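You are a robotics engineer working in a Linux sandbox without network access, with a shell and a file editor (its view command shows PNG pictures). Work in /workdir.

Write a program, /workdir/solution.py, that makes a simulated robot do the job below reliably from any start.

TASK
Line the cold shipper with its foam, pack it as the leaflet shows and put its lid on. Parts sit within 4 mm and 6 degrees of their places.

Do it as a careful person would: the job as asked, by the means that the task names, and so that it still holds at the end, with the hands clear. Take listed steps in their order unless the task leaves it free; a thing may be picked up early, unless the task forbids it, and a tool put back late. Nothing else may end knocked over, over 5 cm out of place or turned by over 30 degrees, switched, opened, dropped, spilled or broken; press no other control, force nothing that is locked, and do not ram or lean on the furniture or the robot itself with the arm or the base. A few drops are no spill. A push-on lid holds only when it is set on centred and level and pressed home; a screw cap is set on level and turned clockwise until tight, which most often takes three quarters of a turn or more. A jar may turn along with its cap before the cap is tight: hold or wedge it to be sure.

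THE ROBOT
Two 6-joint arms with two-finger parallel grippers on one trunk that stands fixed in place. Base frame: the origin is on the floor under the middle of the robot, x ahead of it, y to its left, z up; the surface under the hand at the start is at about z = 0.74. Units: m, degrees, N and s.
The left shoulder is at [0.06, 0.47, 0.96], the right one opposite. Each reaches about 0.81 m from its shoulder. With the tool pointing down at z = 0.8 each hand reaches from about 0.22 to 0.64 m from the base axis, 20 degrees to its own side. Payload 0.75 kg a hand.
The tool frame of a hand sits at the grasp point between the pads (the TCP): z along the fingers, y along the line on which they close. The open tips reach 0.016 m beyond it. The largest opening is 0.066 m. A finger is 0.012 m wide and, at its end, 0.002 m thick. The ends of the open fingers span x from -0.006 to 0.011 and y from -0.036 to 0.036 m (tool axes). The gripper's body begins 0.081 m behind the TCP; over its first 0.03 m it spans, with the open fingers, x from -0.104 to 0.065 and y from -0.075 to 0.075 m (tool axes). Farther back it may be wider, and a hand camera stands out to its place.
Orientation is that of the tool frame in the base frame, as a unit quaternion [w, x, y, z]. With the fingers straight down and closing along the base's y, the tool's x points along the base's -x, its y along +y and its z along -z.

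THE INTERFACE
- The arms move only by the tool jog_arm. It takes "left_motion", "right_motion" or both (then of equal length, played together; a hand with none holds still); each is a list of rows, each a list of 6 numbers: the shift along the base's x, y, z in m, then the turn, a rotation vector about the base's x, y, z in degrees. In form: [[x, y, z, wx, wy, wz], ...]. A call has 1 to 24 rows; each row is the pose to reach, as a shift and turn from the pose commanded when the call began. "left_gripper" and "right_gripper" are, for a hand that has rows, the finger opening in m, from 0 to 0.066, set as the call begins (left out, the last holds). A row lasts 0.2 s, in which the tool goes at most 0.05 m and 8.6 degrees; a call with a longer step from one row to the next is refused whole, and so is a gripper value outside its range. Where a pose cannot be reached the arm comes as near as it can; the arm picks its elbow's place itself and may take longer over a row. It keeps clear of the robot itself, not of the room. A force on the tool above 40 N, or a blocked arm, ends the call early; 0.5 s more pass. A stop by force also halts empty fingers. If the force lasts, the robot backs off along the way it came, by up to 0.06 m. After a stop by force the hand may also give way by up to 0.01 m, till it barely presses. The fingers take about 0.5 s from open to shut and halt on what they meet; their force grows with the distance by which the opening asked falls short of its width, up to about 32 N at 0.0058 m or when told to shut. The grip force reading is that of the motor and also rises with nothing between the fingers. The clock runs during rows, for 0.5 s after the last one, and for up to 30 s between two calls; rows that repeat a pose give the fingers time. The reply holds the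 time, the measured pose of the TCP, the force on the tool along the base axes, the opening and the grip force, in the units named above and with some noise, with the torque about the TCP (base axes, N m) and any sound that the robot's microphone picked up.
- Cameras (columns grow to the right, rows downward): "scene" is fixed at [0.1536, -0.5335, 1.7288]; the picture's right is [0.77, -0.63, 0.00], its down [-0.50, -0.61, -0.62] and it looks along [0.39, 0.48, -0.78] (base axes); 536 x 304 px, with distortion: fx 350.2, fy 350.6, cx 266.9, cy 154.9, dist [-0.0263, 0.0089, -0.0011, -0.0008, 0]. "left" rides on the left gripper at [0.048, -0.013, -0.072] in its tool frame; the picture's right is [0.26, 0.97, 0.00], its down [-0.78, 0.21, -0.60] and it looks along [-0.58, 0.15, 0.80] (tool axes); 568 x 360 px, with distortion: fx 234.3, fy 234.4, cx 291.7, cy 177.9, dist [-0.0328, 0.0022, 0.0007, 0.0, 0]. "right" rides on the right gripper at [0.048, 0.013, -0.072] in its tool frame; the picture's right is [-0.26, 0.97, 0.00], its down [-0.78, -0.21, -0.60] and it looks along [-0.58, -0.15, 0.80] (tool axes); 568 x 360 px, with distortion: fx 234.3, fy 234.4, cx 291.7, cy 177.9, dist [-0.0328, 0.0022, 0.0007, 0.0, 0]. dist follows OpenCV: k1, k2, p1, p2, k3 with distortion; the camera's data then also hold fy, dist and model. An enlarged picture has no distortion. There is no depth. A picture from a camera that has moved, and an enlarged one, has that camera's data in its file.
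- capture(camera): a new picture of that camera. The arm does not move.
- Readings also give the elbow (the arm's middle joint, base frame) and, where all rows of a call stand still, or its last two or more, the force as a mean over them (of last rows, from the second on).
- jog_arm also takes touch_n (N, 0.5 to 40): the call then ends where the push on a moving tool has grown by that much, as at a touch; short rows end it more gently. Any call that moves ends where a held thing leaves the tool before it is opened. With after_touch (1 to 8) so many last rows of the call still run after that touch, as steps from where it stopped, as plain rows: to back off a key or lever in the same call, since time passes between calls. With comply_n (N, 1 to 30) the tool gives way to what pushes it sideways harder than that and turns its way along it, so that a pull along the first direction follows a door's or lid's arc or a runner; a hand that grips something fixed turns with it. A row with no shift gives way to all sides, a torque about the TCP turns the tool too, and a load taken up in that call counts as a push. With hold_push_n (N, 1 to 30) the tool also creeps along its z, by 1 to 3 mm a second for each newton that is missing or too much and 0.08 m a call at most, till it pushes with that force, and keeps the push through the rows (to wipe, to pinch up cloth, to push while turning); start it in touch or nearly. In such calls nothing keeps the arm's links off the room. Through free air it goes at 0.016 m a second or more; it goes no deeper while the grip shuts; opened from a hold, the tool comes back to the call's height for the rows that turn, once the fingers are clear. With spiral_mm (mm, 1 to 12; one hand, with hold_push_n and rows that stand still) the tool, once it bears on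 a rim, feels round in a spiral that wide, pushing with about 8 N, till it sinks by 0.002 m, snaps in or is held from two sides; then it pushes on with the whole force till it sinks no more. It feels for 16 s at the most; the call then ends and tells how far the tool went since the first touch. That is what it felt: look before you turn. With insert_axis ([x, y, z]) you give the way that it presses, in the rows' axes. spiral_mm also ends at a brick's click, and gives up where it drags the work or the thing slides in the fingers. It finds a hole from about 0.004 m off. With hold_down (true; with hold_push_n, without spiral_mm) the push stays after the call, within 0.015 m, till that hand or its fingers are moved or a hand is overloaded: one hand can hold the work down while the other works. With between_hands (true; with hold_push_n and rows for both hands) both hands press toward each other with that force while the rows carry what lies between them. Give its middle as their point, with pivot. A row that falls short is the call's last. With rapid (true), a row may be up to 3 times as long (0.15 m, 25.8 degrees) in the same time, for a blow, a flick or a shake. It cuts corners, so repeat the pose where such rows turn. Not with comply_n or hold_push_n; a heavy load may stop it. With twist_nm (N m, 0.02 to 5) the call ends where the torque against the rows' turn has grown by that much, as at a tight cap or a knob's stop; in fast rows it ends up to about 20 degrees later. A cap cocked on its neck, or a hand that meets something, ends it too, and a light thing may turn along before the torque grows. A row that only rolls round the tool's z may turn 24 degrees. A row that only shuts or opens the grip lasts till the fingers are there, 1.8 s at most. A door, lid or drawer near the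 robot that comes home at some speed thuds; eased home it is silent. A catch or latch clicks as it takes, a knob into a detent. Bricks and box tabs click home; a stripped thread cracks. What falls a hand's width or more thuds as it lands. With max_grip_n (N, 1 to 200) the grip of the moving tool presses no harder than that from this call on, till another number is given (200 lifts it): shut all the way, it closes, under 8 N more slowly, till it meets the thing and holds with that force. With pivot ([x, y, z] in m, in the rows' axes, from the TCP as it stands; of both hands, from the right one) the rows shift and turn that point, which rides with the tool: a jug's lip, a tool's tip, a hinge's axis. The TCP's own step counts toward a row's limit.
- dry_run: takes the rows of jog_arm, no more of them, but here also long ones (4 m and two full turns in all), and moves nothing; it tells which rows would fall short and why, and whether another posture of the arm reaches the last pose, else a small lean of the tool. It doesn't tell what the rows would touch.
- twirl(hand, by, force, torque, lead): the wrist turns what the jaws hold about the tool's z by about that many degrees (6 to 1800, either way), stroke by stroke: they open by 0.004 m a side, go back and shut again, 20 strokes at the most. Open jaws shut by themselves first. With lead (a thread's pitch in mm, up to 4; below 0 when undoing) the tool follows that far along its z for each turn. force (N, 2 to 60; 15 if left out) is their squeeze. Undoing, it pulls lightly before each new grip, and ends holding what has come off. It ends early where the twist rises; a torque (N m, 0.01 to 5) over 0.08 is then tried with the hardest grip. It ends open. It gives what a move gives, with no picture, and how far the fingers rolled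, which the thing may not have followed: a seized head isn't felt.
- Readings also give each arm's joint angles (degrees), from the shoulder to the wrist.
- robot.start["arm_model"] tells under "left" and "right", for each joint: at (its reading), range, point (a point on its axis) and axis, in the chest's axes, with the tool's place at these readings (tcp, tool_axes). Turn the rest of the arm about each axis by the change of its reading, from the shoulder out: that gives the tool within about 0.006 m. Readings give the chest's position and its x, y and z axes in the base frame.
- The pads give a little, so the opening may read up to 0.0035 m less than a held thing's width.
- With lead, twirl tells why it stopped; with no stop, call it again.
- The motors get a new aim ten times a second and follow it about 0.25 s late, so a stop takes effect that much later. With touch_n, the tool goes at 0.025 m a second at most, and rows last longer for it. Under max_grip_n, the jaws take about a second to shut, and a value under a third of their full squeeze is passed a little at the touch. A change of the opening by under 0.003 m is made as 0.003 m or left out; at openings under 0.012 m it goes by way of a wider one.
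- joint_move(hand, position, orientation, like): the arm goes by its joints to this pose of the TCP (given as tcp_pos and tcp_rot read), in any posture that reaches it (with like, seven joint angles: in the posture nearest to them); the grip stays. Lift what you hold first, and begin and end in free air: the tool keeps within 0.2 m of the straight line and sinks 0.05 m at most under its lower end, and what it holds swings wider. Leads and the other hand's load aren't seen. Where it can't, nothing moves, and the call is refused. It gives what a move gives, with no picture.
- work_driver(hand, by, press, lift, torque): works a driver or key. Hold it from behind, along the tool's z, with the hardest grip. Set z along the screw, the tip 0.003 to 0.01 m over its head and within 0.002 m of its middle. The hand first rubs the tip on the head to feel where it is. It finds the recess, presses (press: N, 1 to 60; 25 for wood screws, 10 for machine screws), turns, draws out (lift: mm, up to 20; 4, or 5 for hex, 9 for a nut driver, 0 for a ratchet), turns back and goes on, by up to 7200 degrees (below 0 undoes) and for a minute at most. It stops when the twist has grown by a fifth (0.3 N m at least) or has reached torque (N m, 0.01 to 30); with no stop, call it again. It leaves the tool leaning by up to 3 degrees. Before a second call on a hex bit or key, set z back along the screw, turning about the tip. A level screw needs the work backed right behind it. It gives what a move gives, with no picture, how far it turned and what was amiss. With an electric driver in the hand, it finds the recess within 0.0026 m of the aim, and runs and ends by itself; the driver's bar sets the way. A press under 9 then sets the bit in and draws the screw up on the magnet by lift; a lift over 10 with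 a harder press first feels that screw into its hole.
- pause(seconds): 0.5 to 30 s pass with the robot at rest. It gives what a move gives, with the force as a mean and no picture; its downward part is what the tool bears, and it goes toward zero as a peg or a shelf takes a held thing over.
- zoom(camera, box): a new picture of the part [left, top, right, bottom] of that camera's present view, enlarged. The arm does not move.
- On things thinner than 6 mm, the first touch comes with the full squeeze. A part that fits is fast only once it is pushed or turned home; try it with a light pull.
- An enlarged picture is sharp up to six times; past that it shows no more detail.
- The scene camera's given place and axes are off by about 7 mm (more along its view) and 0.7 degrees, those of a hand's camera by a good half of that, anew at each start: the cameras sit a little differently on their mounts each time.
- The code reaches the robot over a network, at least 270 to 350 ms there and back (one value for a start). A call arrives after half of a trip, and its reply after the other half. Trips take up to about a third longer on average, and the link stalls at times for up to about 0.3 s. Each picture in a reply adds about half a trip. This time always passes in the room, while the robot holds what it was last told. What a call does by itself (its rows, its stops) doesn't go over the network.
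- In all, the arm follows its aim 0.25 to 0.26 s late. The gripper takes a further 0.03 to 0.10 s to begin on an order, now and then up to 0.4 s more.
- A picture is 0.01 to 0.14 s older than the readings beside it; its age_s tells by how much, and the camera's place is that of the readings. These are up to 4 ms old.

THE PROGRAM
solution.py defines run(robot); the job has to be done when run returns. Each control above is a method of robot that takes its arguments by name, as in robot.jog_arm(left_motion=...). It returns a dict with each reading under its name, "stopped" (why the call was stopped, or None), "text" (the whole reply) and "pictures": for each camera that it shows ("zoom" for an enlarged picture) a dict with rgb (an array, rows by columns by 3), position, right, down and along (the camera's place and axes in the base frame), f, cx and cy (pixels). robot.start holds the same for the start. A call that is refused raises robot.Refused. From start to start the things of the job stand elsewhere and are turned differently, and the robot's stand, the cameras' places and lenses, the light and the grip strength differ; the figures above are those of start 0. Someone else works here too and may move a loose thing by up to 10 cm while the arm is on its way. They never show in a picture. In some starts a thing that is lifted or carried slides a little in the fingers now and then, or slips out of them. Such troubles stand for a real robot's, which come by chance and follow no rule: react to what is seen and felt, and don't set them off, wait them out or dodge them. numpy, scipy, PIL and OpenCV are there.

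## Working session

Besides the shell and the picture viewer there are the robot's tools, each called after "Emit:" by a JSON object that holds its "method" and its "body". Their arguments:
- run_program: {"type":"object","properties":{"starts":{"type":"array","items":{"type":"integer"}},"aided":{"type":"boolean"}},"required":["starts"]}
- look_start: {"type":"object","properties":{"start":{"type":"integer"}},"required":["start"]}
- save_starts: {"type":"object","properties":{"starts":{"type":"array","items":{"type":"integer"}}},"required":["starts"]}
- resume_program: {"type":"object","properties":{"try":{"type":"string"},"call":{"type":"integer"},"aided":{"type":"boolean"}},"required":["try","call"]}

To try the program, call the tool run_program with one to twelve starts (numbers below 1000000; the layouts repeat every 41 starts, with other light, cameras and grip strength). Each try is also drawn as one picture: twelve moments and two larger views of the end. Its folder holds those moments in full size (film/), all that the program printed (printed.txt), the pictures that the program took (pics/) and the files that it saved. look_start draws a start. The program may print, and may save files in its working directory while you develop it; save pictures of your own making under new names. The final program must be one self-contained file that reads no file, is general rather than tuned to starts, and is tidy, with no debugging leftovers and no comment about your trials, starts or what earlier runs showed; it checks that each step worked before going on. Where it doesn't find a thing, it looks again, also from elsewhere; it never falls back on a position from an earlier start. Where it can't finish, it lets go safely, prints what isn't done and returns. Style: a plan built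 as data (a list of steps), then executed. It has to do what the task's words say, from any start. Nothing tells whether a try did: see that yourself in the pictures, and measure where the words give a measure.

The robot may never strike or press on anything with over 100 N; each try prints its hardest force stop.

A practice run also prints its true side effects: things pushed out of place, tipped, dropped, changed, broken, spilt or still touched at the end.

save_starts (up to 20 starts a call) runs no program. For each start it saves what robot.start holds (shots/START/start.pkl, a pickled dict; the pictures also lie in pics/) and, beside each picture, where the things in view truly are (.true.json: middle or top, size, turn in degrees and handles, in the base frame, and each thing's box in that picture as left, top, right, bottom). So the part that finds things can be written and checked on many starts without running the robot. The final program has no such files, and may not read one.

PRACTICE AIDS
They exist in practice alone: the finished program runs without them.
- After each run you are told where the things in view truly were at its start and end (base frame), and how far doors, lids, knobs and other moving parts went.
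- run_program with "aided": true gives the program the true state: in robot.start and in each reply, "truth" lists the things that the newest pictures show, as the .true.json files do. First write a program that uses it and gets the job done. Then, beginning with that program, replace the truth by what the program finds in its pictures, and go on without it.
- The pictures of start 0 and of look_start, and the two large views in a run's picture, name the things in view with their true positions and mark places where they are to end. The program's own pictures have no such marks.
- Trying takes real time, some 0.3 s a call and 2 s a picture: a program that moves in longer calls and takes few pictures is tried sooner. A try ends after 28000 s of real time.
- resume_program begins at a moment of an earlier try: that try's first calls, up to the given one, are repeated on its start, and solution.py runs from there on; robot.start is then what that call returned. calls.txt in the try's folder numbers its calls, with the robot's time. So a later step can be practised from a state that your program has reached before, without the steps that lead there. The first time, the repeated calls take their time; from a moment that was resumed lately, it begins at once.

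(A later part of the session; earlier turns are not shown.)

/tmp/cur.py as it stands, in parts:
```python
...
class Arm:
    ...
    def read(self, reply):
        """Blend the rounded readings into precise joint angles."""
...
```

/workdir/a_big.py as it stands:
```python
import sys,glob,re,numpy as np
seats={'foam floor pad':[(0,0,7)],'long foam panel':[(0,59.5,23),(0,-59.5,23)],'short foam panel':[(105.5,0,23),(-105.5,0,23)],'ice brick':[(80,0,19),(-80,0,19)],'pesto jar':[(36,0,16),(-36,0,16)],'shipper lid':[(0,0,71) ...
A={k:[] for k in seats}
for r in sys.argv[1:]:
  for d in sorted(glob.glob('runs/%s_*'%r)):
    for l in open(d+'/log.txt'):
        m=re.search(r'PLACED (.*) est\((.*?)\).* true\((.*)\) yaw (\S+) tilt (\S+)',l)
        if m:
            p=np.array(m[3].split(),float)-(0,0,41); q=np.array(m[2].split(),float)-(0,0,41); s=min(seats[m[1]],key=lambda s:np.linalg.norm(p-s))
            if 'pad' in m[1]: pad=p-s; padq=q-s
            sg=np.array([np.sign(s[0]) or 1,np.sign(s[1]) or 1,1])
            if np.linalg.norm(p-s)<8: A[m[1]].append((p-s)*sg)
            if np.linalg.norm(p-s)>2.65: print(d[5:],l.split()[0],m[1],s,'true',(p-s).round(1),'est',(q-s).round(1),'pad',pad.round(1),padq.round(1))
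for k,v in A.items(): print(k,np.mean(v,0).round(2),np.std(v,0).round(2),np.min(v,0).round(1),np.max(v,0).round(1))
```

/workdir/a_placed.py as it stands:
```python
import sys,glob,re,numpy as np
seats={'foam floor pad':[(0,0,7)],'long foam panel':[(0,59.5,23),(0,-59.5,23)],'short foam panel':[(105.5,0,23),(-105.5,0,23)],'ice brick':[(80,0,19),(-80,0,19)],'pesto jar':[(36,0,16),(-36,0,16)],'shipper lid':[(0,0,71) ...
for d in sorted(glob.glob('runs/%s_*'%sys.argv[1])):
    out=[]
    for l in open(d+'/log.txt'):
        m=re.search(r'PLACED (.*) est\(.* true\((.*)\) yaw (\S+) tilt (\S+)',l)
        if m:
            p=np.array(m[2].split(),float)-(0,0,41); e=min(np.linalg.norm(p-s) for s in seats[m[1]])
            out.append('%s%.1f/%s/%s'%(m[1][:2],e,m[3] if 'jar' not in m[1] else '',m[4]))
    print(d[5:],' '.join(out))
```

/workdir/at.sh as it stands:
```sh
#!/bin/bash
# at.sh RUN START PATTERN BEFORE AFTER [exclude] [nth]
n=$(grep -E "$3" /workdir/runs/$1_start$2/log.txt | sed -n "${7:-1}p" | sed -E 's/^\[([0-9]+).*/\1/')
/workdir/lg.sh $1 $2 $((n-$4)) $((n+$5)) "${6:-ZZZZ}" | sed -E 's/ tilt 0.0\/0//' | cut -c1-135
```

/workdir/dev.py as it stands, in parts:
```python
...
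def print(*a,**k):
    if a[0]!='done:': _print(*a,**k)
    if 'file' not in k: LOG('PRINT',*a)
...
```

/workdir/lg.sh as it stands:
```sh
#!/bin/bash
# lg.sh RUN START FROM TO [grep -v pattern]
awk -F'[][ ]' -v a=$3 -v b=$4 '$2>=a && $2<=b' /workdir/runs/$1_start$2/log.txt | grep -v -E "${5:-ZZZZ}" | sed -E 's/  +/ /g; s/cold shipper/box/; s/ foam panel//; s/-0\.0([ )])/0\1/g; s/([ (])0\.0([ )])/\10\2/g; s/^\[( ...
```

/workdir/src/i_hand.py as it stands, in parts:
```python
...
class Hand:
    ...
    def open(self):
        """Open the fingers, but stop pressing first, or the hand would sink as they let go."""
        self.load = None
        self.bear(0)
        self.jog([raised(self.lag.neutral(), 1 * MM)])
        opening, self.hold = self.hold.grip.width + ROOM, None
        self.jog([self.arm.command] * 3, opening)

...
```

Emit:
{"method": "run_program", "body": {"starts": [124,133,134,138,144,146,147,150,151,130,142,149], "aided": true}}

```text
start 124: the program ran to its end; ended at 972 s after 601 calls; force stops 0; side effects: none; picture: runs/033_start124/film.png
truly, at the start (base frame, m): cold shipper middle [0.416, 0.098, 0.781], turned 56.0 degrees; foam floor pad middle [0.354, 0.376, 0.784], turned -95.0 degrees; long foam panel middle [0.59, 0.38, 0.788], turned -90.0 degrees; short foam panel middle [0.48, 0.444, 0.788], turned -90.0 degrees; ice brick middle [0.492, -0.088, 0.784], turned -119.0 degrees; frozen pesto jar middle [0.611, -0.024, 0.781], turned -63.0 degrees; long foam panel middle [0.535, 0.38, 0.788], turned -90.0 degrees; short foam panel middle [0.48, 0.316, 0.788], turned -90.0 degrees; ice brick middle [0.384, -0.104, 0.784], turned -90.0 degrees; frozen pesto jar middle [0.296, -0.229, 0.781], turned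 20.0 degrees; shipper lid middle [0.618, -0.291, 0.768], turned 27.0 degrees
truly, at the end (base frame, m): cold shipper middle [0.326, 0.077, 0.781], turned 85.0 degrees; long foam panel middle [0.385, 0.071, 0.804], turned -95.0 degrees; long foam panel middle [0.266, 0.081, 0.804], turned -95.0 degrees; short foam panel middle [0.335, 0.182, 0.804], turned -5.0 degrees; shipper lid middle [0.324, 0.075, 0.852], turned 85.0 degrees; frozen sausage stromboli middle [0.475, -0.458, 0.756], turned -87.0 degrees; brown pizza box lid flap middle [0.43, -0.542, 0.741], turned to 0.0 degrees (shut 90.0, open 0.0)
truly, parts that move: brown pizza box lid flap turns from 90 (shut) to 0 (open) degrees: 0 at the start, 0 to 0 on the way, 0 at the end; brown pizza box left lid wing turns from 90 (shut) to 0 (open) degrees: 0 at the start, 0 to 0 on the way, 0 at the end; brown pizza box lid turns from 90 (shut) to 0 (open) degrees: -0 at the start, -0 to -0 on the way, -0 at the end; brown pizza box right lid wing turns from 90 (shut) to 0 (open) degrees: 0 at the start, 0 to 0 on the way, 0 at the end; brown pizza box right back ear turns from 90 (shut) to 0 (open) degrees: 0 at the start, 0 to 0 on the way, 0 at the end
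trouble: the pesto jar has been moved
trouble: the pesto jar has been moved
calls 601 pics 315 clock 972 real 1028 cpu 143

start 133: the program ran to its end; ended at 765 s after 479 calls; force stops 0; side effects: none; picture: runs/033_start133/film.png
truly, at the start (base frame, m): cold shipper middle [0.409, 0.047, 0.781], turned -62.0 degrees; foam floor pad middle [0.372, 0.346, 0.784], turned -89.0 degrees; long foam panel middle [0.59, 0.33, 0.788], turned -90.0 degrees; short foam panel middle [0.48, 0.394, 0.788], turned -90.0 degrees; ice brick middle [0.304, -0.14, 0.784], turned -74.0 degrees; frozen pesto jar middle [0.336, -0.28, 0.781], turned -148.0 degrees; long foam panel middle [0.535, 0.33, 0.788], turned -90.0 degrees; short foam panel middle [0.48, 0.266, 0.788], turned -90.0 degrees; ice brick middle [0.328, -0.203, 0.784], turned -95.0 degrees; frozen pesto jar middle [0.356, -0.408, 0.781], turned 38.0 degrees; shipper lid middle [0.561, -0.304, 0.768], turned -117.0 degrees
truly, at the end (base frame, m): cold shipper middle [0.319, -0.028, 0.781], turned -91.0 degrees; foam floor pad middle [0.32, -0.028, 0.788], turned -91.0 degrees; long foam panel middle [0.259, -0.026, 0.804], turned -91.0 degrees; short foam panel middle [0.322, 0.078, 0.804], turned -1.0 degrees; ice brick middle [0.319, -0.108, 0.8], turned -91.0 degrees; frozen pesto jar middle [0.319, -0.064, 0.797], turned -53.0 degrees; long foam panel middle [0.379, -0.03, 0.804], turned -91.0 degrees; short foam panel middle [0.317, -0.133, 0.804], turned -1.0 degrees; ice brick middle [0.321, 0.053, 0.8], turned -92.0 degrees; frozen pesto jar middle [0.321, 0.009, 0.797], turned 135.0 degrees; shipper lid middle [0.32, -0.029, 0.852], turned -91.0 degrees; frozen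 sausage stromboli middle [0.475, -0.508, 0.756], turned -87.0 degrees; brown pizza box lid flap middle [0.43, -0.592, 0.741], turned to 0.0 degrees (shut 90.0, open 0.0)
truly, parts that move: brown pizza box lid flap turns from 90 (shut) to 0 (open) degrees: 0 at the start, 0 to 0 on the way, 0 at the end; brown pizza box left lid wing turns from 90 (shut) to 0 (open) degrees: 0 at the start, 0 to 0 on the way, 0 at the end; brown pizza box left back ear turns from 90 (shut) to 0 (open) degrees: 0 at the start, 0 to 0 on the way, 0 at the end; brown pizza box lid turns from 90 (shut) to 0 (open) degrees: -0 at the start, -0 to -0 on the way, -0 at the end; brown pizza box back wall turns from 90 (shut) to 0 (open) degrees: -0 at the start, -0 to -0 on the way, -0 at the end; brown pizza box right lid wing turns from 90 (shut) to 0 (open) degrees: 0 at the start, 0 to 0 on the way, 0 at the end
calls 479 pics 245 clock 765 real 799 cpu 106

start 134: the program ran to its end; ended at 875 s after 574 calls; force stops 0; side effects: none; picture: runs/033_start134/film.png
truly, at the start (base frame, m): cold shipper middle [0.579, 0.085, 0.781], turned 87.0 degrees; foam floor pad middle [0.385, 0.35, 0.784], turned -95.0 degrees; long foam panel middle [0.64, 0.38, 0.788], turned -90.0 degrees; short foam panel middle [0.53, 0.444, 0.788], turned -90.0 degrees; ice brick middle [0.443, -0.084, 0.784], turned -80.0 degrees; frozen pesto jar middle [0.318, -0.127, 0.781], turned 112.0 degrees; long foam panel middle [0.585, 0.38, 0.788], turned -90.0 degrees; short foam panel middle [0.53, 0.316, 0.788], turned -90.0 degrees; ice brick middle [0.446, -0.21, 0.784], turned -100.0 degrees; frozen pesto jar middle [0.403, -0.007, 0.781], turned -161.0 degrees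; shipper lid middle [0.585, -0.219, 0.768], turned -93.0 degrees
truly, at the end (base frame, m): cold shipper middle [0.4, 0.266, 0.781], turned 103.0 degrees; shipper lid middle [0.401, 0.267, 0.852], turned -77.0 degrees
truly, parts that move: brown pizza box lid flap turns from 90 (shut) to 0 (open) degrees: 0 at the start, 0 to 0 on the way, 0 at the end; brown pizza box left lid wing turns from 90 (shut) to 0 (open) degrees: 0 at the start, 0 to 0 on the way, 0 at the end; brown pizza box lid turns from 90 (shut) to 0 (open) degrees: -0 at the start, -0 to -0 on the way, -0 at the end; brown pizza box left back ear turns from 90 (shut) to 0 (open) degrees: 0 at the start, 0 to 0 on the way, 0 at the end; brown pizza box left side turns from 90 (shut) to 0 (open) degrees: 0 at the start, 0 to 0 on the way, 0 at the end; brown pizza box back wall turns from 90 (shut) to 0 (open) degrees: -0 at the start, -0 to -0 on the way, -0 at the end; brown pizza box right lid wing turns from 90 (shut) to 0 (open) degrees: 0 at the start, 0 to 0 on the way, 0 at the end
trouble: the shipper lid has been moved
calls 574 pics 300 clock 874 real 898 cpu 116

start 138: the program ran to its end; ended at 762 s after 508 calls; force stops 0; side effects: none; picture: runs/033_start138/film.png
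truly, at the start (base frame, m): cold shipper middle [0.513, -0.045, 0.781], turned 12.0 degrees; foam floor pad middle [0.361, 0.342, 0.784], turned -104.0 degrees; long foam panel middle [0.59, 0.33, 0.788], turned -90.0 degrees; short foam panel middle [0.48, 0.394, 0.788], turned -90.0 degrees; ice brick middle [0.31, -0.108, 0.784], turned -93.0 degrees; frozen pesto jar middle [0.314, -0.341, 0.781], turned 55.0 degrees; long foam panel middle [0.535, 0.33, 0.788], turned -90.0 degrees; short foam panel middle [0.48, 0.266, 0.788], turned -90.0 degrees; ice brick middle [0.318, -0.199, 0.784], turned -84.0 degrees; frozen pesto jar middle [0.415, -0.309, 0.781], turned -26.0 degrees; shipper lid middle [0.617, -0.328, 0.768], turned 111.0 degrees
truly, at the end (base frame, m): cold shipper middle [0.344, 0.078, 0.781], turned 72.0 degrees; foam floor pad middle [0.344, 0.077, 0.788], turned -108.0 degrees; long foam panel middle [0.401, 0.06, 0.804], turned -107.0 degrees; short foam panel middle [0.313, -0.023, 0.804], turned -18.0 degrees; ice brick middle [0.368, 0.154, 0.8], turned 73.0 degrees; frozen pesto jar middle [0.354, 0.112, 0.797], turned 45.0 degrees; long foam panel middle [0.288, 0.095, 0.804], turned -108.0 degrees; short foam panel middle [0.376, 0.178, 0.804], turned -17.0 degrees; ice brick middle [0.321, 0.002, 0.8], turned -107.0 degrees; frozen pesto jar middle [0.334, 0.043, 0.797], turned 57.0 degrees; shipper lid middle [0.345, 0.076, 0.852], turned -108.0 degrees
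truly, parts that move: brown pizza box lid flap turns from 90 (shut) to 0 (open) degrees: 0 at the start, 0 to 0 on the way, 0 at the end; brown pizza box left lid wing turns from 90 (shut) to 0 (open) degrees: 0 at the start, 0 to 0 on the way, 0 at the end; brown pizza box lid turns from 90 (shut) to 0 (open) degrees: -0 at the start, -0 to -0 on the way, -0 at the end; brown pizza box left back ear turns from 90 (shut) to 0 (open) degrees: 0 at the start, 0 to 0 on the way, 0 at the end; brown pizza box back wall turns from 90 (shut) to 0 (open) degrees: -0 at the start, -0 to -0 on the way, -0 at the end; brown pizza box right lid wing turns from 90 (shut) to 0 (open) degrees: 0 at the start, 0 to 0 on the way, 0 at the end
trouble: the foam floor pad has been moved
calls 508 pics 265 clock 762 real 830 cpu 116

start 144: the program ran to its end; ended at 1339 s after 613 calls; force stops 0; side effects: none; picture: runs/033_start144/film.png
truly, at the start (base frame, m): cold shipper middle [0.483, 0.119, 0.781], turned -163.0 degrees; foam floor pad middle [0.421, 0.374, 0.784], turned -89.0 degrees; long foam panel middle [0.64, 0.38, 0.788], turned -90.0 degrees; short foam panel middle [0.53, 0.444, 0.788], turned -90.0 degrees; ice brick middle [0.355, -0.045, 0.784], turned -114.0 degrees; frozen pesto jar middle [0.443, -0.261, 0.781], turned 165.0 degrees; long foam panel middle [0.585, 0.38, 0.788], turned -90.0 degrees; short foam panel middle [0.53, 0.316, 0.788], turned -90.0 degrees; ice brick middle [0.437, -0.174, 0.784], turned -119.0 degrees; frozen pesto jar middle [0.614, -0.043, 0.781], turned -174.0 degrees; shipper lid middle [0.646, -0.233, 0.768], turned -98.0 degrees
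truly, at the end (base frame, m): cold shipper middle [0.412, 0.147, 0.781], turned 178.0 degrees; foam floor pad middle [0.413, 0.146, 0.788], turned 178.0 degrees; long foam panel middle [0.41, 0.087, 0.804], turned -2.0 degrees; short foam panel middle [0.307, 0.154, 0.804], turned -93.0 degrees; ice brick middle [0.202, 0.009, 0.057], turned 43.0 degrees; long foam panel middle [0.414, 0.207, 0.804], turned -3.0 degrees; short foam panel middle [0.518, 0.143, 0.804], turned -92.0 degrees; ice brick middle [0.437, -0.174, 0.784], turned -119.0 degrees; frozen pesto jar middle [0.614, -0.043, 0.781], turned -174.0 degrees; shipper lid middle [0.646, -0.233, 0.768], turned -98.0 degrees; frozen sausage stromboli middle [0.525, -0.458, 0.756], turned -87.0 degrees
truly, parts that move: brown pizza box lid flap turns from 90 (shut) to 0 (open) degrees: 0 at the start, 0 to 0 on the way, 0 at the end; brown pizza box left lid wing turns from 90 (shut) to 0 (open) degrees: 0 at the start, 0 to 0 on the way, 0 at the end; brown pizza box lid turns from 90 (shut) to 0 (open) degrees: -0 at the start, -0 to -0 on the way, -0 at the end; brown pizza box back wall turns from 90 (shut) to 0 (open) degrees: -0 at the start, -0 to -0 on the way, -0 at the end; brown pizza box left back ear turns from 90 (shut) to 0 (open) degrees: 0 at the start, 0 to 0 on the way, 0 at the end; brown pizza box left side turns from 90 (shut) to 0 (open) degrees: 0 at the start, 0 to 0 on the way, 0 at the end; brown pizza box right lid wing turns from 90 (shut) to 0 (open) degrees: 0 at the start, 0 to 0 on the way, 0 at the end
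trouble: stopped in row 7 (left hand): the held thing left the tool; the commanded pose is now the measured one
trouble: not found: ice brick
trouble: not found: ice brick
trouble: not found: ice brick
trouble: not found: ice brick
trouble: not found: ice brick
trouble: the ice brick is not where it was
trouble: not found: ice brick
NOT done: put the first ice brick in its slot
NOT done: put the second ice brick in its slot
NOT done: put the first jar in its pocket
NOT done: put the second jar in its pocket
NOT done: put the lid on
calls 613 pics 359 clock 1339 real 1516 cpu 419

start 146: the program ran to its end; ended at 983 s after 617 calls; force stops 0; side effects: none; picture: runs/033_start146/film.png
truly, at the start (base frame, m): cold shipper middle [0.437, 0.115, 0.781], turned -8.0 degrees; foam floor pad middle [0.391, 0.341, 0.784], turned -92.0 degrees; long foam panel middle [0.64, 0.33, 0.788], turned -90.0 degrees; short foam panel middle [0.53, 0.394, 0.788], turned -90.0 degrees; ice brick middle [0.477, -0.059, 0.784], turned -75.0 degrees; frozen pesto jar middle [0.64, 0.044, 0.781], turned -36.0 degrees; long foam panel middle [0.585, 0.33, 0.788], turned -90.0 degrees; short foam panel middle [0.53, 0.266, 0.788], turned -90.0 degrees; ice brick middle [0.459, -0.13, 0.784], turned -123.0 degrees; frozen pesto jar middle [0.317, -0.226, 0.781], turned -90.0 degrees; shipper lid middle [0.612, -0.274, 0.768], turned -82.0 degrees
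truly, at the end (base frame, m): cold shipper middle [0.43, -0.058, 0.781], turned 49.0 degrees; long foam panel middle [0.476, -0.097, 0.804], turned 49.0 degrees; short foam panel middle [0.361, -0.136, 0.804], turned -41.0 degrees; long foam panel middle [0.385, -0.018, 0.804], turned 49.0 degrees; short foam panel middle [0.499, 0.023, 0.804], turned -41.0 degrees; shipper lid middle [0.43, -0.057, 0.852], turned -131.0 degrees; frozen sausage stromboli middle [0.525, -0.508, 0.756], turned -87.0 degrees; brown pizza box lid flap middle [0.48, -0.592, 0.741], turned to 0.0 degrees (shut 90.0, open 0.0); brown pizza box left lid wing middle [0.364, -0.71, 0.741], turned to 0.0 degrees (shut 90.0, open 0.0)
truly, parts that move: brown pizza box lid flap turns from 90 (shut) to 0 (open) degrees: 0 at the start, 0 to 0 on the way, 0 at the end; brown pizza box left lid wing turns from 90 (shut) to 0 (open) degrees: 0 at the start, 0 to 0 on the way, 0 at the end; brown pizza box lid turns from 90 (shut) to 0 (open) degrees: -0 at the start, -0 to -0 on the way, -0 at the end; brown pizza box back wall turns from 90 (shut) to 0 (open) degrees: -0 at the start, -0 to -0 on the way, -0 at the end; brown pizza box right lid wing turns from 90 (shut) to 0 (open) degrees: 0 at the start, 0 to 0 on the way, 0 at the end; brown pizza box left back ear turns from 90 (shut) to 0 (open) degrees: 0 at the start, 0 to 0 on the way, 0 at the end
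trouble: the pesto jar has been moved
trouble: stopped in row 12 (right hand): the held thing left the tool; the commanded pose is now the measured one
calls 617 pics 303 clock 983 real 972 cpu 125

start 147: the program ran to its end; ended at 734 s after 452 calls; force stops 0; side effects: none; picture: runs/033_start147/film.png
truly, at the start (base frame, m): cold shipper middle [0.492, 0.079, 0.781], turned 9.0 degrees; foam floor pad middle [0.363, 0.325, 0.784], turned -92.0 degrees; long foam panel middle [0.59, 0.33, 0.788], turned -90.0 degrees; short foam panel middle [0.48, 0.394, 0.788], turned -90.0 degrees; ice brick middle [0.379, -0.113, 0.784], turned -81.0 degrees; frozen pesto jar middle [0.37, -0.327, 0.781], turned 106.0 degrees; long foam panel middle [0.535, 0.33, 0.788], turned -90.0 degrees; short foam panel middle [0.48, 0.266, 0.788], turned -90.0 degrees; ice brick middle [0.306, -0.174, 0.784], turned -78.0 degrees; frozen pesto jar middle [0.282, -0.457, 0.781], turned 81.0 degrees; shipper lid middle [0.591, -0.289, 0.768], turned -67.0 degrees; frozen sausage stromboli middle [0.475, -0.508, 0.756], turned -87.0 degrees
truly, at the end (base frame, m): cold shipper middle [0.344, 0.022, 0.781], turned 9.0 degrees; foam floor pad middle [0.344, 0.023, 0.788], turned -171.0 degrees; long foam panel middle [0.354, -0.036, 0.804], turned 9.0 degrees; short foam panel middle [0.241, 0.006, 0.804], turned -81.0 degrees; ice brick middle [0.423, 0.035, 0.8], turned -171.0 degrees; frozen pesto jar middle [0.379, 0.029, 0.797], turned 122.0 degrees; long foam panel middle [0.335, 0.081, 0.804], turned 9.0 degrees; short foam panel middle [0.448, 0.04, 0.804], turned -81.0 degrees; ice brick middle [0.265, 0.01, 0.8], turned -170.0 degrees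; frozen pesto jar middle [0.308, 0.017, 0.797], turned 86.0 degrees; shipper lid middle [0.343, 0.021, 0.852], turned 9.0 degrees; frozen sausage stromboli middle [0.475, -0.508, 0.756], turned -87.0 degrees; brown pizza box lid flap middle [0.43, -0.592, 0.741], turned to 0.0 degrees (shut 90.0, open 0.0)
truly, parts that move: brown pizza box lid flap turns from 90 (shut) to 0 (open) degrees: 0 at the start, 0 to 0 on the way, 0 at the end; brown pizza box left lid wing turns from 90 (shut) to 0 (open) degrees: 0 at the start, 0 to 0 on the way, 0 at the end; brown pizza box lid turns from 90 (shut) to 0 (open) degrees: -0 at the start, -0 to -0 on the way, -0 at the end; brown pizza box right lid wing turns from 90 (shut) to 0 (open) degrees: 0 at the start, 0 to 0 on the way, 0 at the end; brown pizza box back wall turns from 90 (shut) to 0 (open) degrees: -0 at the start, -0 to -0 on the way, -0 at the end
calls 452 pics 226 clock 734 real 764 cpu 93

start 150: the program ran to its end; ended at 875 s after 561 calls; force stops 0; side effects: none; picture: runs/033_start150/film.png
truly, at the start (base frame, m): cold shipper middle [0.438, 0.153, 0.781], turned 52.0 degrees; foam floor pad middle [0.405, 0.442, 0.784], turned -89.0 degrees; long foam panel middle [0.64, 0.43, 0.788], turned -90.0 degrees; short foam panel middle [0.53, 0.494, 0.788], turned -90.0 degrees; ice brick middle [0.426, -0.058, 0.784], turned -96.0 degrees; frozen pesto jar middle [0.398, -0.33, 0.781], turned -134.0 degrees; long foam panel middle [0.585, 0.43, 0.788], turned -90.0 degrees; short foam panel middle [0.53, 0.366, 0.788], turned -90.0 degrees; ice brick middle [0.396, -0.112, 0.784], turned -89.0 degrees; frozen pesto jar middle [0.463, -0.198, 0.781], turned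 -179.0 degrees; shipper lid middle [0.59, -0.16, 0.768], turned -90.0 degrees
truly, at the end (base frame, m): cold shipper middle [0.369, -0.05, 0.781], turned 98.0 degrees; foam floor pad middle [0.369, -0.049, 0.788], turned -82.0 degrees; long foam panel middle [0.429, -0.04, 0.804], turned -82.0 degrees; short foam panel middle [0.384, -0.153, 0.804], turned -172.0 degrees; ice brick middle [0.358, 0.03, 0.8], turned 98.0 degrees; frozen pesto jar middle [0.374, -0.084, 0.797], turned 92.0 degrees; long foam panel middle [0.309, -0.057, 0.804], turned -82.0 degrees; short foam panel middle [0.355, 0.056, 0.804], turned 8.0 degrees; ice brick middle [0.381, -0.127, 0.8], turned -82.0 degrees; frozen pesto jar middle [0.363, -0.014, 0.797], turned -68.0 degrees; shipper lid middle [0.369, -0.049, 0.852], turned -82.0 degrees; frozen sausage stromboli middle [0.525, -0.408, 0.756], turned -87.0 degrees; brown pizza box lid flap middle [0.48, -0.492, 0.741], turned to 0.0 degrees (shut 90.0, open 0.0); brown pizza box left lid wing middle [0.364, -0.61, 0.741], turned to 0.0 degrees (shut 90.0, open 0.0); brown pizza box lid middle [0.48, -0.613, 0.741], turned to -0.0 degrees (shut 90.0, open 0.0); brown pizza box right lid wing middle [0.596, -0.61, 0.741], turned to 0.0 degrees (shut 90.0, open 0.0)
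truly, parts that move: brown pizza box lid flap turns from 90 (shut) to 0 (open) degrees: 0 at the start, 0 to 0 on the way, 0 at the end; brown pizza box left lid wing turns from 90 (shut) to 0 (open) degrees: 0 at the start, 0 to 0 on the way, 0 at the end; brown pizza box lid turns from 90 (shut) to 0 (open) degrees: -0 at the start, -0 to -0 on the way, -0 at the end; brown pizza box left back ear turns from 90 (shut) to 0 (open) degrees: 0 at the start, 0 to 0 on the way, 0 at the end; brown pizza box left side turns from 90 (shut) to 0 (open) degrees: 0 at the start, 0 to 0 on the way, 0 at the end; brown pizza box back wall turns from 90 (shut) to 0 (open) degrees: -0 at the start, -0 to -0 on the way, -0 at the end; brown pizza box right lid wing turns from 90 (shut) to 0 (open) degrees: 0 at the start, 0 to 0 on the way, 0 at the end
trouble: the left hand was held back
trouble: the pesto jar has been moved
trouble: stopped in row 5 (right hand): the held thing left the tool; the commanded pose is now the measured one
calls 561 pics 281 clock 875 real 914 cpu 124

start 151: the program ran to its end; ended at 964 s after 640 calls; force stops 0; side effects: none; picture: runs/033_start151/film.png
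truly, at the start (base frame, m): cold shipper middle [0.527, 0.035, 0.781], turned -110.0 degrees; foam floor pad middle [0.418, 0.323, 0.784], turned -90.0 degrees; long foam panel middle [0.64, 0.33, 0.788], turned -90.0 degrees; short foam panel middle [0.53, 0.394, 0.788], turned -90.0 degrees; ice brick middle [0.451, -0.151, 0.784], turned -71.0 degrees; frozen pesto jar middle [0.361, -0.083, 0.781], turned 5.0 degrees; long foam panel middle [0.585, 0.33, 0.788], turned -90.0 degrees; short foam panel middle [0.53, 0.266, 0.788], turned -90.0 degrees; ice brick middle [0.436, -0.216, 0.784], turned -80.0 degrees; frozen pesto jar middle [0.427, -0.317, 0.781], turned -146.0 degrees; shipper lid middle [0.602, -0.305, 0.768], turned -91.0 degrees
truly, at the end (base frame, m): cold shipper middle [0.405, 0.088, 0.781], turned 175.0 degrees; shipper lid middle [0.405, 0.089, 0.852], turned -4.0 degrees
truly, parts that move: brown pizza box lid flap turns from 90 (shut) to 0 (open) degrees: 0 at the start, 0 to 0 on the way, 0 at the end; brown pizza box left lid wing turns from 90 (shut) to 0 (open) degrees: 0 at the start, 0 to 0 on the way, 0 at the end; brown pizza box left back ear turns from 90 (shut) to 0 (open) degrees: 0 at the start, 0 to 0 on the way, 0 at the end; brown pizza box lid turns from 90 (shut) to 0 (open) degrees: -0 at the start, -0 to -0 on the way, -0 at the end; brown pizza box back wall turns from 90 (shut) to 0 (open) degrees: -0 at the start, -0 to -0 on the way, -0 at the end; brown pizza box right lid wing turns from 90 (shut) to 0 (open) degrees: 0 at the start, 0 to 0 on the way, 0 at the end
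calls 640 pics 325 clock 964 real 988 cpu 131

start 130: the program ran to its end; ended at 760 s after 499 calls; force stops 0; side effects: none; picture: runs/033_start130/film.png
truly, at the start (base frame, m): cold shipper middle [0.51, -0.012, 0.781], turned -98.0 degrees; foam floor pad middle [0.368, 0.26, 0.784], turned -90.0 degrees; long foam panel middle [0.59, 0.28, 0.788], turned -90.0 degrees; short foam panel middle [0.48, 0.344, 0.788], turned -90.0 degrees; ice brick middle [0.344, -0.202, 0.784], turned -84.0 degrees; frozen pesto jar middle [0.376, -0.377, 0.781], turned -167.0 degrees; long foam panel middle [0.535, 0.28, 0.788], turned -90.0 degrees; short foam panel middle [0.48, 0.216, 0.788], turned -90.0 degrees; ice brick middle [0.392, -0.264, 0.784], turned -81.0 degrees; frozen pesto jar middle [0.358, -0.124, 0.781], turned 100.0 degrees; shipper lid middle [0.565, -0.347, 0.768], turned -91.0 degrees
truly, at the end (base frame, m): cold shipper middle [0.356, 0.006, 0.781], turned 5.0 degrees; foam floor pad middle [0.357, 0.007, 0.788], turned -175.0 degrees; long foam panel middle [0.352, 0.066, 0.804], turned 5.0 degrees; short foam panel middle [0.463, 0.013, 0.804], turned -85.0 degrees; ice brick middle [0.277, 0.0, 0.8], turned 5.0 degrees; frozen pesto jar middle [0.393, 0.009, 0.797], turned -154.0 degrees; long foam panel middle [0.362, -0.054, 0.804], turned 5.0 degrees; short foam panel middle [0.252, -0.002, 0.804], turned -86.0 degrees; ice brick middle [0.436, 0.012, 0.8], turned -175.0 degrees; frozen pesto jar middle [0.321, 0.003, 0.797], turned 65.0 degrees; shipper lid middle [0.357, 0.006, 0.852], turned -175.0 degrees; frozen sausage stromboli middle [0.475, -0.558, 0.756], turned -87.0 degrees
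truly, parts that move: brown pizza box lid flap turns from 90 (shut) to 0 (open) degrees: 0 at the start, 0 to 0 on the way, 0 at the end; brown pizza box left lid wing turns from 90 (shut) to 0 (open) degrees: 0 at the start, 0 to 0 on the way, 0 at the end; brown pizza box lid turns from 90 (shut) to 0 (open) degrees: -0 at the start, -0 to -0 on the way, -0 at the end; brown pizza box back wall turns from 90 (shut) to 0 (open) degrees: -0 at the start, -0 to -0 on the way, -0 at the end; brown pizza box right lid wing turns from 90 (shut) to 0 (open) degrees: 0 at the start, 0 to 0 on the way, 0 at the end
trouble: the foam floor pad has been moved
calls 499 pics 258 clock 760 real 791 cpu 98

start 142: the program ran to its end; ended at 1224 s after 612 calls; force stops 0; side effects: ship ice on the floor; picture: runs/033_start142/film.png
truly, at the start (base frame, m): cold shipper middle [0.545, 0.117, 0.781], turned -114.0 degrees; foam floor pad middle [0.406, 0.432, 0.784], turned 86.0 degrees; long foam panel middle [0.64, 0.43, 0.788], turned -90.0 degrees; short foam panel middle [0.53, 0.494, 0.788], turned -90.0 degrees; ice brick middle [0.403, -0.069, 0.784], turned -91.0 degrees; frozen pesto jar middle [0.38, 0.049, 0.781], turned -96.0 degrees; long foam panel middle [0.585, 0.43, 0.788], turned -90.0 degrees; short foam panel middle [0.53, 0.366, 0.788], turned -90.0 degrees; ice brick middle [0.534, -0.066, 0.784], turned -89.0 degrees; frozen pesto jar middle [0.305, -0.043, 0.781], turned -27.0 degrees; shipper lid middle [0.667, -0.225, 0.768], turned -100.0 degrees
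truly, at the end (base frame, m): cold shipper middle [0.413, 0.178, 0.781], turned -25.0 degrees; foam floor pad middle [0.414, 0.178, 0.788], turned -25.0 degrees; long foam panel middle [0.438, 0.232, 0.804], turned -25.0 degrees; short foam panel middle [0.51, 0.133, 0.804], turned 65.0 degrees; ice brick middle [0.239, 0.15, 0.037], turned 35.0 degrees; frozen pesto jar middle [0.38, 0.049, 0.781], turned -96.0 degrees; long foam panel middle [0.388, 0.124, 0.804], turned -25.0 degrees; short foam panel middle [0.318, 0.221, 0.804], turned -114.0 degrees; ice brick middle [0.534, -0.066, 0.784], turned -89.0 degrees; frozen pesto jar middle [0.305, -0.043, 0.781], turned -27.0 degrees; shipper lid middle [0.667, -0.225, 0.768], turned -100.0 degrees; frozen sausage stromboli middle [0.525, -0.408, 0.756], turned -87.0 degrees
truly, parts that move: brown pizza box lid flap turns from 90 (shut) to 0 (open) degrees: 0 at the start, 0 to 0 on the way, 0 at the end; brown pizza box left lid wing turns from 90 (shut) to 0 (open) degrees: 0 at the start, 0 to 0 on the way, 0 at the end; brown pizza box lid turns from 90 (shut) to 0 (open) degrees: -0 at the start, -0 to -0 on the way, -0 at the end; brown pizza box left back ear turns from 90 (shut) to 0 (open) degrees: 0 at the start, 0 to 0 on the way, 0 at the end; brown pizza box left side turns from 90 (shut) to 0 (open) degrees: 0 at the start, 0 to 0 on the way, 0 at the end; brown pizza box back wall turns from 90 (shut) to 0 (open) degrees: -0 at the start, -0 to -0 on the way, -0 at the end; brown pizza box right lid wing turns from 90 (shut) to 0 (open) degrees: 0 at the start, 0 to 0 on the way, 0 at the end
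trouble: stopped in row 5 (left hand): the held thing left the tool; the commanded pose is now the measured one
trouble: not found: ice brick
trouble: not found: ice brick
trouble: not found: ice brick
trouble: not found: ice brick
trouble: not found: ice brick
trouble: not found: ice brick
NOT done: put the first ice brick in its slot
NOT done: put the second ice brick in its slot
NOT done: put the first jar in its pocket
NOT done: put the second jar in its pocket
NOT done: put the lid on
calls 612 pics 362 clock 1224 real 1400 cpu 359

start 149: the program ran to its end; ended at 960 s after 580 calls; force stops 0; side effects: none; picture: runs/033_start149/film.png
truly, at the start (base frame, m): cold shipper middle [0.47, 0.086, 0.781], turned -9.0 degrees; foam floor pad middle [0.412, 0.391, 0.784], turned -86.0 degrees; long foam panel middle [0.64, 0.38, 0.788], turned -90.0 degrees; short foam panel middle [0.53, 0.444, 0.788], turned -90.0 degrees; ice brick middle [0.42, -0.088, 0.784], turned -86.0 degrees; frozen pesto jar middle [0.443, -0.264, 0.781], turned -84.0 degrees; long foam panel middle [0.585, 0.38, 0.788], turned -90.0 degrees; short foam panel middle [0.53, 0.316, 0.788], turned -90.0 degrees; ice brick middle [0.447, -0.156, 0.784], turned -108.0 degrees; frozen pesto jar middle [0.398, -0.351, 0.781], turned 138.0 degrees; shipper lid middle [0.604, -0.165, 0.768], turned -99.0 degrees
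truly, at the end (base frame, m): cold shipper middle [0.379, 0.098, 0.781], turned -99.0 degrees; foam floor pad middle [0.38, 0.098, 0.788], turned -100.0 degrees; long foam panel middle [0.32, 0.108, 0.804], turned -100.0 degrees; ice brick middle [0.366, 0.019, 0.8], turned -100.0 degrees; frozen pesto jar middle [0.374, 0.062, 0.797], turned -57.0 degrees; long foam panel middle [0.438, 0.088, 0.804], turned -99.0 degrees; short foam panel middle [0.361, -0.007, 0.804], turned -10.0 degrees; ice brick middle [0.392, 0.177, 0.8], turned 80.0 degrees; frozen pesto jar middle [0.386, 0.133, 0.797], turned 58.0 degrees; shipper lid middle [0.38, 0.098, 0.852], turned -100.0 degrees
truly, parts that move: brown pizza box lid flap turns from 90 (shut) to 0 (open) degrees: 0 at the start, 0 to 0 on the way, 0 at the end; brown pizza box left lid wing turns from 90 (shut) to 0 (open) degrees: 0 at the start, 0 to 0 on the way, 0 at the end; brown pizza box lid turns from 90 (shut) to 0 (open) degrees: -0 at the start, -0 to -0 on the way, -0 at the end; brown pizza box left back ear turns from 90 (shut) to 0 (open) degrees: 0 at the start, 0 to 0 on the way, 0 at the end; brown pizza box left side turns from 90 (shut) to 0 (open) degrees: 0 at the start, 0 to 0 on the way, 0 at the end; brown pizza box back wall turns from 90 (shut) to 0 (open) degrees: -0 at the start, -0 to -0 on the way, -0 at the end; brown pizza box right lid wing turns from 90 (shut) to 0 (open) degrees: 0 at the start, 0 to 0 on the way, 0 at the end
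calls 580 pics 285 clock 959 real 961 cpu 125
```

```bash
cd /workdir && python3 a_placed.py 033 | cut -c1-200; cat > a_slip.py <<'EOF'
import glob,re,sys
for f in sorted(glob.glob('runs/0[1-9]*_start*/log.txt')):
    if f[5:8]<(sys.argv[1] if len(sys.argv)>1 else '0'): continue
    L=open(f).read().split('\n')
    for i,l in enumerate(L):
        if 'PRINT' in l and 'trouble' in l and ('left the' in l or 'has left' in l):
            j=i
            while 'GRASP' not in L[j]: j-=1
            h='l' if ' left ' in L[j] else 'r'
            g=[x for x in L[j:i] if ' glide '+h in x]
            k=[x for x in L[i:i+12] if ' glide '+h in x][:1]
            s=[x for x in L[i:] if 'search' in x and 'none' not in x][:1]
            sh=lambda x:re.sub(r' miss.*F \([^)]*\)','',x).replace('  glide '+h,'')
            print(f[5:-8],L[j].split('GRASP')[1],l.split('trouble')[1][:22]); print('    ',' '.join(sh(x) for x in g[-2:]),'|| next',*[sh(x) for x in k],*[x.split('search')[1] for x in s])
EOF
python3 a_slip.py
```

```text
033_start124 fo0.0/0/0 lo1.3/0/0 lo0.4/0/0 sh1.0/0/0 sh1.4/0/0 ic2.2/0/0 ic0.3/0/0 pe1.2//0 pe1.1//0 sh2.8/0/0
033_start130 fo1.0/0/0 lo1.3/0/0 lo0.4/0/0 sh1.3/0/0 sh0.9/0/0 ic1.1/0/0 ic0.5/0/0 pe1.2//0 pe1.1//0 sh1.0/0/0
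033_start133 fo1.0/0/0 lo1.5/0/0 lo1.1/0/0 sh1.7/0/0 sh1.2/0/0 ic1.2/0/0 ic1.2/-1/0 pe1.2//0 pe1.7//0 sh1.4/0/0
033_start134 fo1.4/0/0 lo1.1/0/0 lo0.4/0/0 sh1.3/0/0 sh0.4/0/0 ic1.4/0/0 ic1.4/0/0 pe1.4//0 pe1.1//0 sh1.4/0/0
033_start138 fo1.0/0/0 lo0.6/0/0 lo0.6/0/0 sh0.7/1/0 sh2.7/0/0 ic0.8/1/0 ic1.7/1/0 pe2.1//0 pe0.8//0 sh2.3/0/0
033_start142 fo1.0/0/0 lo0.4/0/0 lo0.2/1/0 sh0.9/1/0 sh1.4/0/0
033_start144 fo1.0/0/0 lo0.5/0/0 lo0.5/0/0 sh0.7/0/0 sh0.5/0/0
033_start146 fo1.0/0/0 lo0.3/0/0 lo1.3/0/0 sh1.7/0/0 sh1.7/0/0 ic0.8/0/0 ic0.2/0/0 pe0.3//0 pe0.6//0 sh1.1/0/0
033_start147 fo1.4/0/0 lo0.4/-1/0 lo0.4/0/0 sh0.6/0/0 sh1.5/0/0 ic1.1/1/0 ic1.1/1/0 pe1.4//0 pe0.8//0 sh1.4/0/0
033_start149 fo1.4/0/0 lo1.4/0/0 lo1.6/0/0 sh2.3/0/0 sh0.6/0/0 ic1.5/0/0 ic1.0/-1/0 pe0.8//0 pe1.4//0 sh1.0/-1/0
033_start150 fo0.0/0/0 lo0.7/1/0 lo0.7/0/0 sh2.2/0/0 sh1.1/0/0 ic1.6/0/0 ic1.3/1/0 pe1.2//0 pe1.6//0 sh1.0/0/0
033_start151 fo0.0/0/0 lo1.3/1/0 lo1.3/1/0 sh1.2/1/0 sh1.1/1/0 ic1.3/1/0 ic1.7/0/0 pe1.4//0 pe1.5//0 sh1.0/1/0
017_start5  ice brick left (0.380 -0.080 0.833) head -75 lean 20 w17 : stopped in row 5 (le
     [241 405] (381 -80 853) by (-0 -0 -10) w43.0 [242 407] (381 -80 833) by (-0 1 -21) w43.0 || next [248 416] (382 -80 901) by (0 0 35) w42.7  ice brick 99 (0.379 -0.081) 1
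019_start7  pesto jar right (0.374 -0.378 0.816) head -9 lean 0 w54 : stopped in row 6 (ri
     [416 690] (375 -377 816) by (-0 0 -27) w65.9 [419 694] (374 -377 840) by (0 0 25) w51.9 || next [427 710] (376 -380 956) by (0 0 26) w65.7  pesto jar 203 (0.356 -0.354) -153
020_start19  short foam panel left (0.530 0.495 0.834) head 90 lean 30 w18 : stopped in row 11 (l
     [184 315] (530 496 858) by (0 0 25) w9.0 [185 317] (531 496 970) by (0 0 111) w9.0 || next [192 336] (240 700 1020) by (-286 505 51) w43.7  short foam panel 89 (0.607 0.206) -48
021_start27  cold shipper left (0.363 0.161 0.816) head -127 lean 0 w22 : the cold shipper has
     [272 484] (364 161 816) by (0 0 -56) w47.6 [278 504] (327 227 894) by (0 0 72) w47.6 || next [283 514] (435 167 908) by (110 -59 15) w65.8
025_start15  pesto jar right (0.415 -0.314 0.816) head -12 lean 0 w54 : stopped in row 6 (ri
     [363 604] (414 -312 816) by (0 -0 -26) w65.9 [366 608] (414 -313 841) by (0 0 25) w52.2 || next [374 629] (240 -700 1020) by (-177 -388 66) w65.9  pesto jar 186 (0.395 -0.334) -10
025_start28  pesto jar left (0.339 -0.083 0.816) head -63 lean 10 w54 : stopped in row 16 (l
     [392 630] (340 -83 842) by (0 0 25) w53.0 [393 632] (340 -84 954) by (0 0 112) w53.0 || next [399 649] (240 700 1020) by (-186 654 64) w65.8  pesto jar 196 (0.415 -0.003) -4
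027_start43  shipper lid right (0.548 -0.222 0.794) head 80 lean 20 w16 : stopped in row 5 (ri
     [482 774] (547 -224 820) by (1 1 -9) w42.0 [483 776] (547 -224 794) by (-0 -1 -27) w42.0 || next [489 786] (550 -224 901) by (0 0 80) w42.2  shipper lid 246 (0.546 -0.226) -100
027_start63  ice brick right (0.353 -0.216 0.833) head 79 lean 0 w17 : stopped in row 5 (ri
     [301 472] (353 -216 850) by (-0 -0 -11) w42.8 [302 474] (353 -216 833) by (-0 1 -18) w42.8 || next [308 482] (352 -213 898) by (0 0 40) w42.8  ice brick 159 (0.347 -0.218) 2
027_start63  pesto jar right (0.333 -0.465 0.816) head -14 lean 0 w54 : stopped in row 6 (ri
     [424 671] (334 -465 816) by (-0 0 -25) w65.9 [427 675] (335 -466 840) by (0 0 25) w52.2 || next [435 691] (338 -468 956) by (0 0 17) w65.9  pesto jar 218 (0.291 -0.481) -75
029_start24  ice brick right (0.269 -0.173 0.759) head -37 lean 0 w17  stopped in row 15 (ri
     [120 284] (268 -172 759) by (-1 0 -23) w43.0 [126 296] (315 -173 803) by (0 0 41) w43.4 || next [130 303] (318 -171 867) by (0 0 62) w43.4
031_start108  ice brick right (0.456 -0.155 0.804) head -17 lean 0 w22 : stopped in row 6 (ri
     [334 543] (456 -155 804) by (-0 1 -45) w48.1 [337 548] (456 -155 828) by (0 0 25) w21.3 || next [346 567] (457 -153 956) by (0 0 28) w47.8  ice brick 176 (0.430 -0.050) -5
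031_start63  shipper lid right (0.538 -0.247 0.794) head 65 lean 10 w16 : stopped in row 6 (ri
     [419 649] (539 -248 794) by (-1 -0 -25) w41.4 [422 653] (540 -249 819) by (0 0 25) w14.8 || next [430 669] (541 -252 958) by (0 0 36) w41.8  shipper lid 218 (0.536 -0.253) 65
032_start87  pesto jar right (0.492 -0.258 0.816) head -14 lean 10 w54 : stopped in row 5 (ri
     [506 857] (492 -258 816) by (0 -0 -28) w66.1 [509 861] (492 -259 842) by (0 0 25) w52.8 || next [518 880] (495 -262 958) by (0 0 29) w66.1  pesto jar 244 (0.492 -0.274) -93
033_start142  ice brick left (0.309 0.057 0.833) head -0 lean 0 w17 : stopped in row 5 (le
     [285 470] (308 56 850) by (-0 0 -10) w43.0 [287 472] (307 56 832) by (-1 0 -18) w43.0 || next [294 483] (308 53 898) by (0 0 38) w43.0  ice brick 168 (0.587 -0.093) -70
033_start144  ice brick left (0.357 -0.043 0.835) head -114 lean 20 w17 : stopped in row 7 (le
     [263 421] (356 -43 835) by (0 -0 -18) w42.9 [266 425] (356 -44 858) by (0 0 25) w15.9 || next [273 441] (240 700 1020) by (-117 746 59) w43.5  ice brick 315 (0.382 -0.141) 152
033_start146  shipper lid right (0.607 -0.277 0.794) head 98 lean 10 w16 : stopped in row 12 (r
     [553 880] (606 -279 820) by (0 0 25) w15.1 [554 882] (605 -279 930) by (0 0 111) w15.1 || next [563 900] (540 -201 958) by (0 0 27) w41.8  shipper lid 274 (0.555 -0.223) 86
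033_start150  pesto jar right (0.401 -0.329 0.816) head -16 lean 0 w54 : stopped in row 5 (ri
     [404 620] (401 -327 816) by (-1 0 -26) w66.0 [407 623] (401 -327 840) by (0 0 25) w52.7 || next [416 640] (402 -326 956) by (0 0 26) w66.0  pesto jar 212 (0.369 -0.308) -115
```

```bash
cd /workdir && ./at.sh 033 150 "held back" 14 12 "fit |mem"; grep "GRASP\|PLACED" runs/033_start142/log.txt | cut -c1-100 | tail -6; python3 a_big.py 033 | cut -c1-170 | head -30
```

```text
238 glide l (425 -56 863) by (2 -1 -19) miss (-0.8 -0.1 -1.5 0.1 0.2 -0.2) F (-9 13 -0) w42.8
239 glide l (425 -56 853) by (-1 -0 -12) miss (0.9 -2.0 8.1 -0.6 -0.3 -0.4) F (6 -6 1) w42.8
240 glide l (425 -56 853) by (1 -2 8) miss (-1.4 1.0 -3.7 0.2 0.6 0.1) F (-1 3 -4) w42.8
241 glide l (425 -56 853) by (-1 1 -4) miss (-0.6 0 2.6 -0.3 0.1 0.1) F (-5 5 1) w42.8
243 glide l (426 -55 835) by (-0 0 -16) miss (-0.6 1.2 0.9 0 0.1 0) F (-1 0 3) w42.8
246 glide l (426 -56 858) by (0 0 25) miss (-0.6 1.0 -0.2 0.1 0.1 0) F (1 -2 -6) w15.6
248 PRINT trouble: the left hand was held back
251 glide l (483 217 968) by (56 275 -23) miss (0.2 1.4 -1.0 0.3 0.1 0.3) F (-5 4 -1) w15.6
252 glide r (330 -30 1000) by (81 159 -0) miss (-0.2 0 -0.4 0 0 0) F (-5 -9 -3) w66.0
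255 REL est(79.6 2.2 178.1) yaw 3.0 tilt 0.9 true(79.4 2.4 179.0) yaw 3 tilt 1
256 glide l (483 215 953) by (-1 -4 -15) miss (0.7 -0.3 -2.3 0.2 0 -0.1) F (9 -8 -2) w15.6
259 REL est(77.1 0.7 165.0) yaw 0.1 tilt 0.2 true(76.4 1.3 166.0) yaw 0 tilt 0
260 glide l (483 216 950) by (0 -0 -4) miss (0.1 -0.6 -0.6 0 0.0 -0.2) F (-0 0 2) w15.6
[162 267] GRASP short foam panel left (0.530 0.362 0.832) head -90 lean 0 w18
[204 323] PLACED short foam panel est(105.8 -0.3 64.0) yaw 0.2 tilt 0.2 true(104.7 0.3 64.0) yaw 1 t
[204 323] GRASP short foam panel left (0.530 0.493 0.833) head 90 lean 10 w18
[242 393] PLACED short foam panel est(-106.6 0.3 63.6) yaw -0.6 tilt 0.2 true(-106.9 -0.2 64.0) yaw 
[242 393] GRASP ice brick right (0.405 -0.072 0.805) head -1 lean 10 w22
[273 444] GRASP ice brick left (0.309 0.057 0.833) head -0 lean 0 w17
033_start124 [600 shipper lid (0, 0, 71) true [-2.2  1.8  0. ] est [ 0.3  0.8 -1.6] pad [0. 0. 0.] [ 0.5  0.3 -0.1]
033_start138 [255 short foam panel (-105.5, 0, 23) true [ 0.2 -2.7  0. ] est [-0.1 -0.7  0. ] pad [-1.  -0.3  0. ] [-0.3 -0.3  0.1]
foam floor pad [-0.24 -0.02  0.  ] [0.66 0.69 0.  ] [-1.1 -1.   0. ] [1.3 1.  0. ]
long foam panel [0.11 0.12 0.  ] [0.67 0.62 0.  ] [-1.2 -1.   0. ] [1.3 1.5 0. ]
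short foam panel [0.   0.14 0.  ] [0.9  1.04 0.  ] [-1.6 -2.7  0. ] [1.5 2.1 0. ]
ice brick [ 0.05 -0.05  0.  ] [0.8  0.97 0.  ] [-1.7 -2.1  0. ] [1.3 1.6 0. ]
pesto jar [-0.14  0.42  0.  ] [0.82 0.86 0.  ] [-1.6 -1.1  0. ] [1.2 1.9 0. ]
shipper lid [-0.41  0.43  0.  ] [1.05 0.98 0.  ] [-2.2 -1.6  0. ] [1.  1.8 0. ]
```

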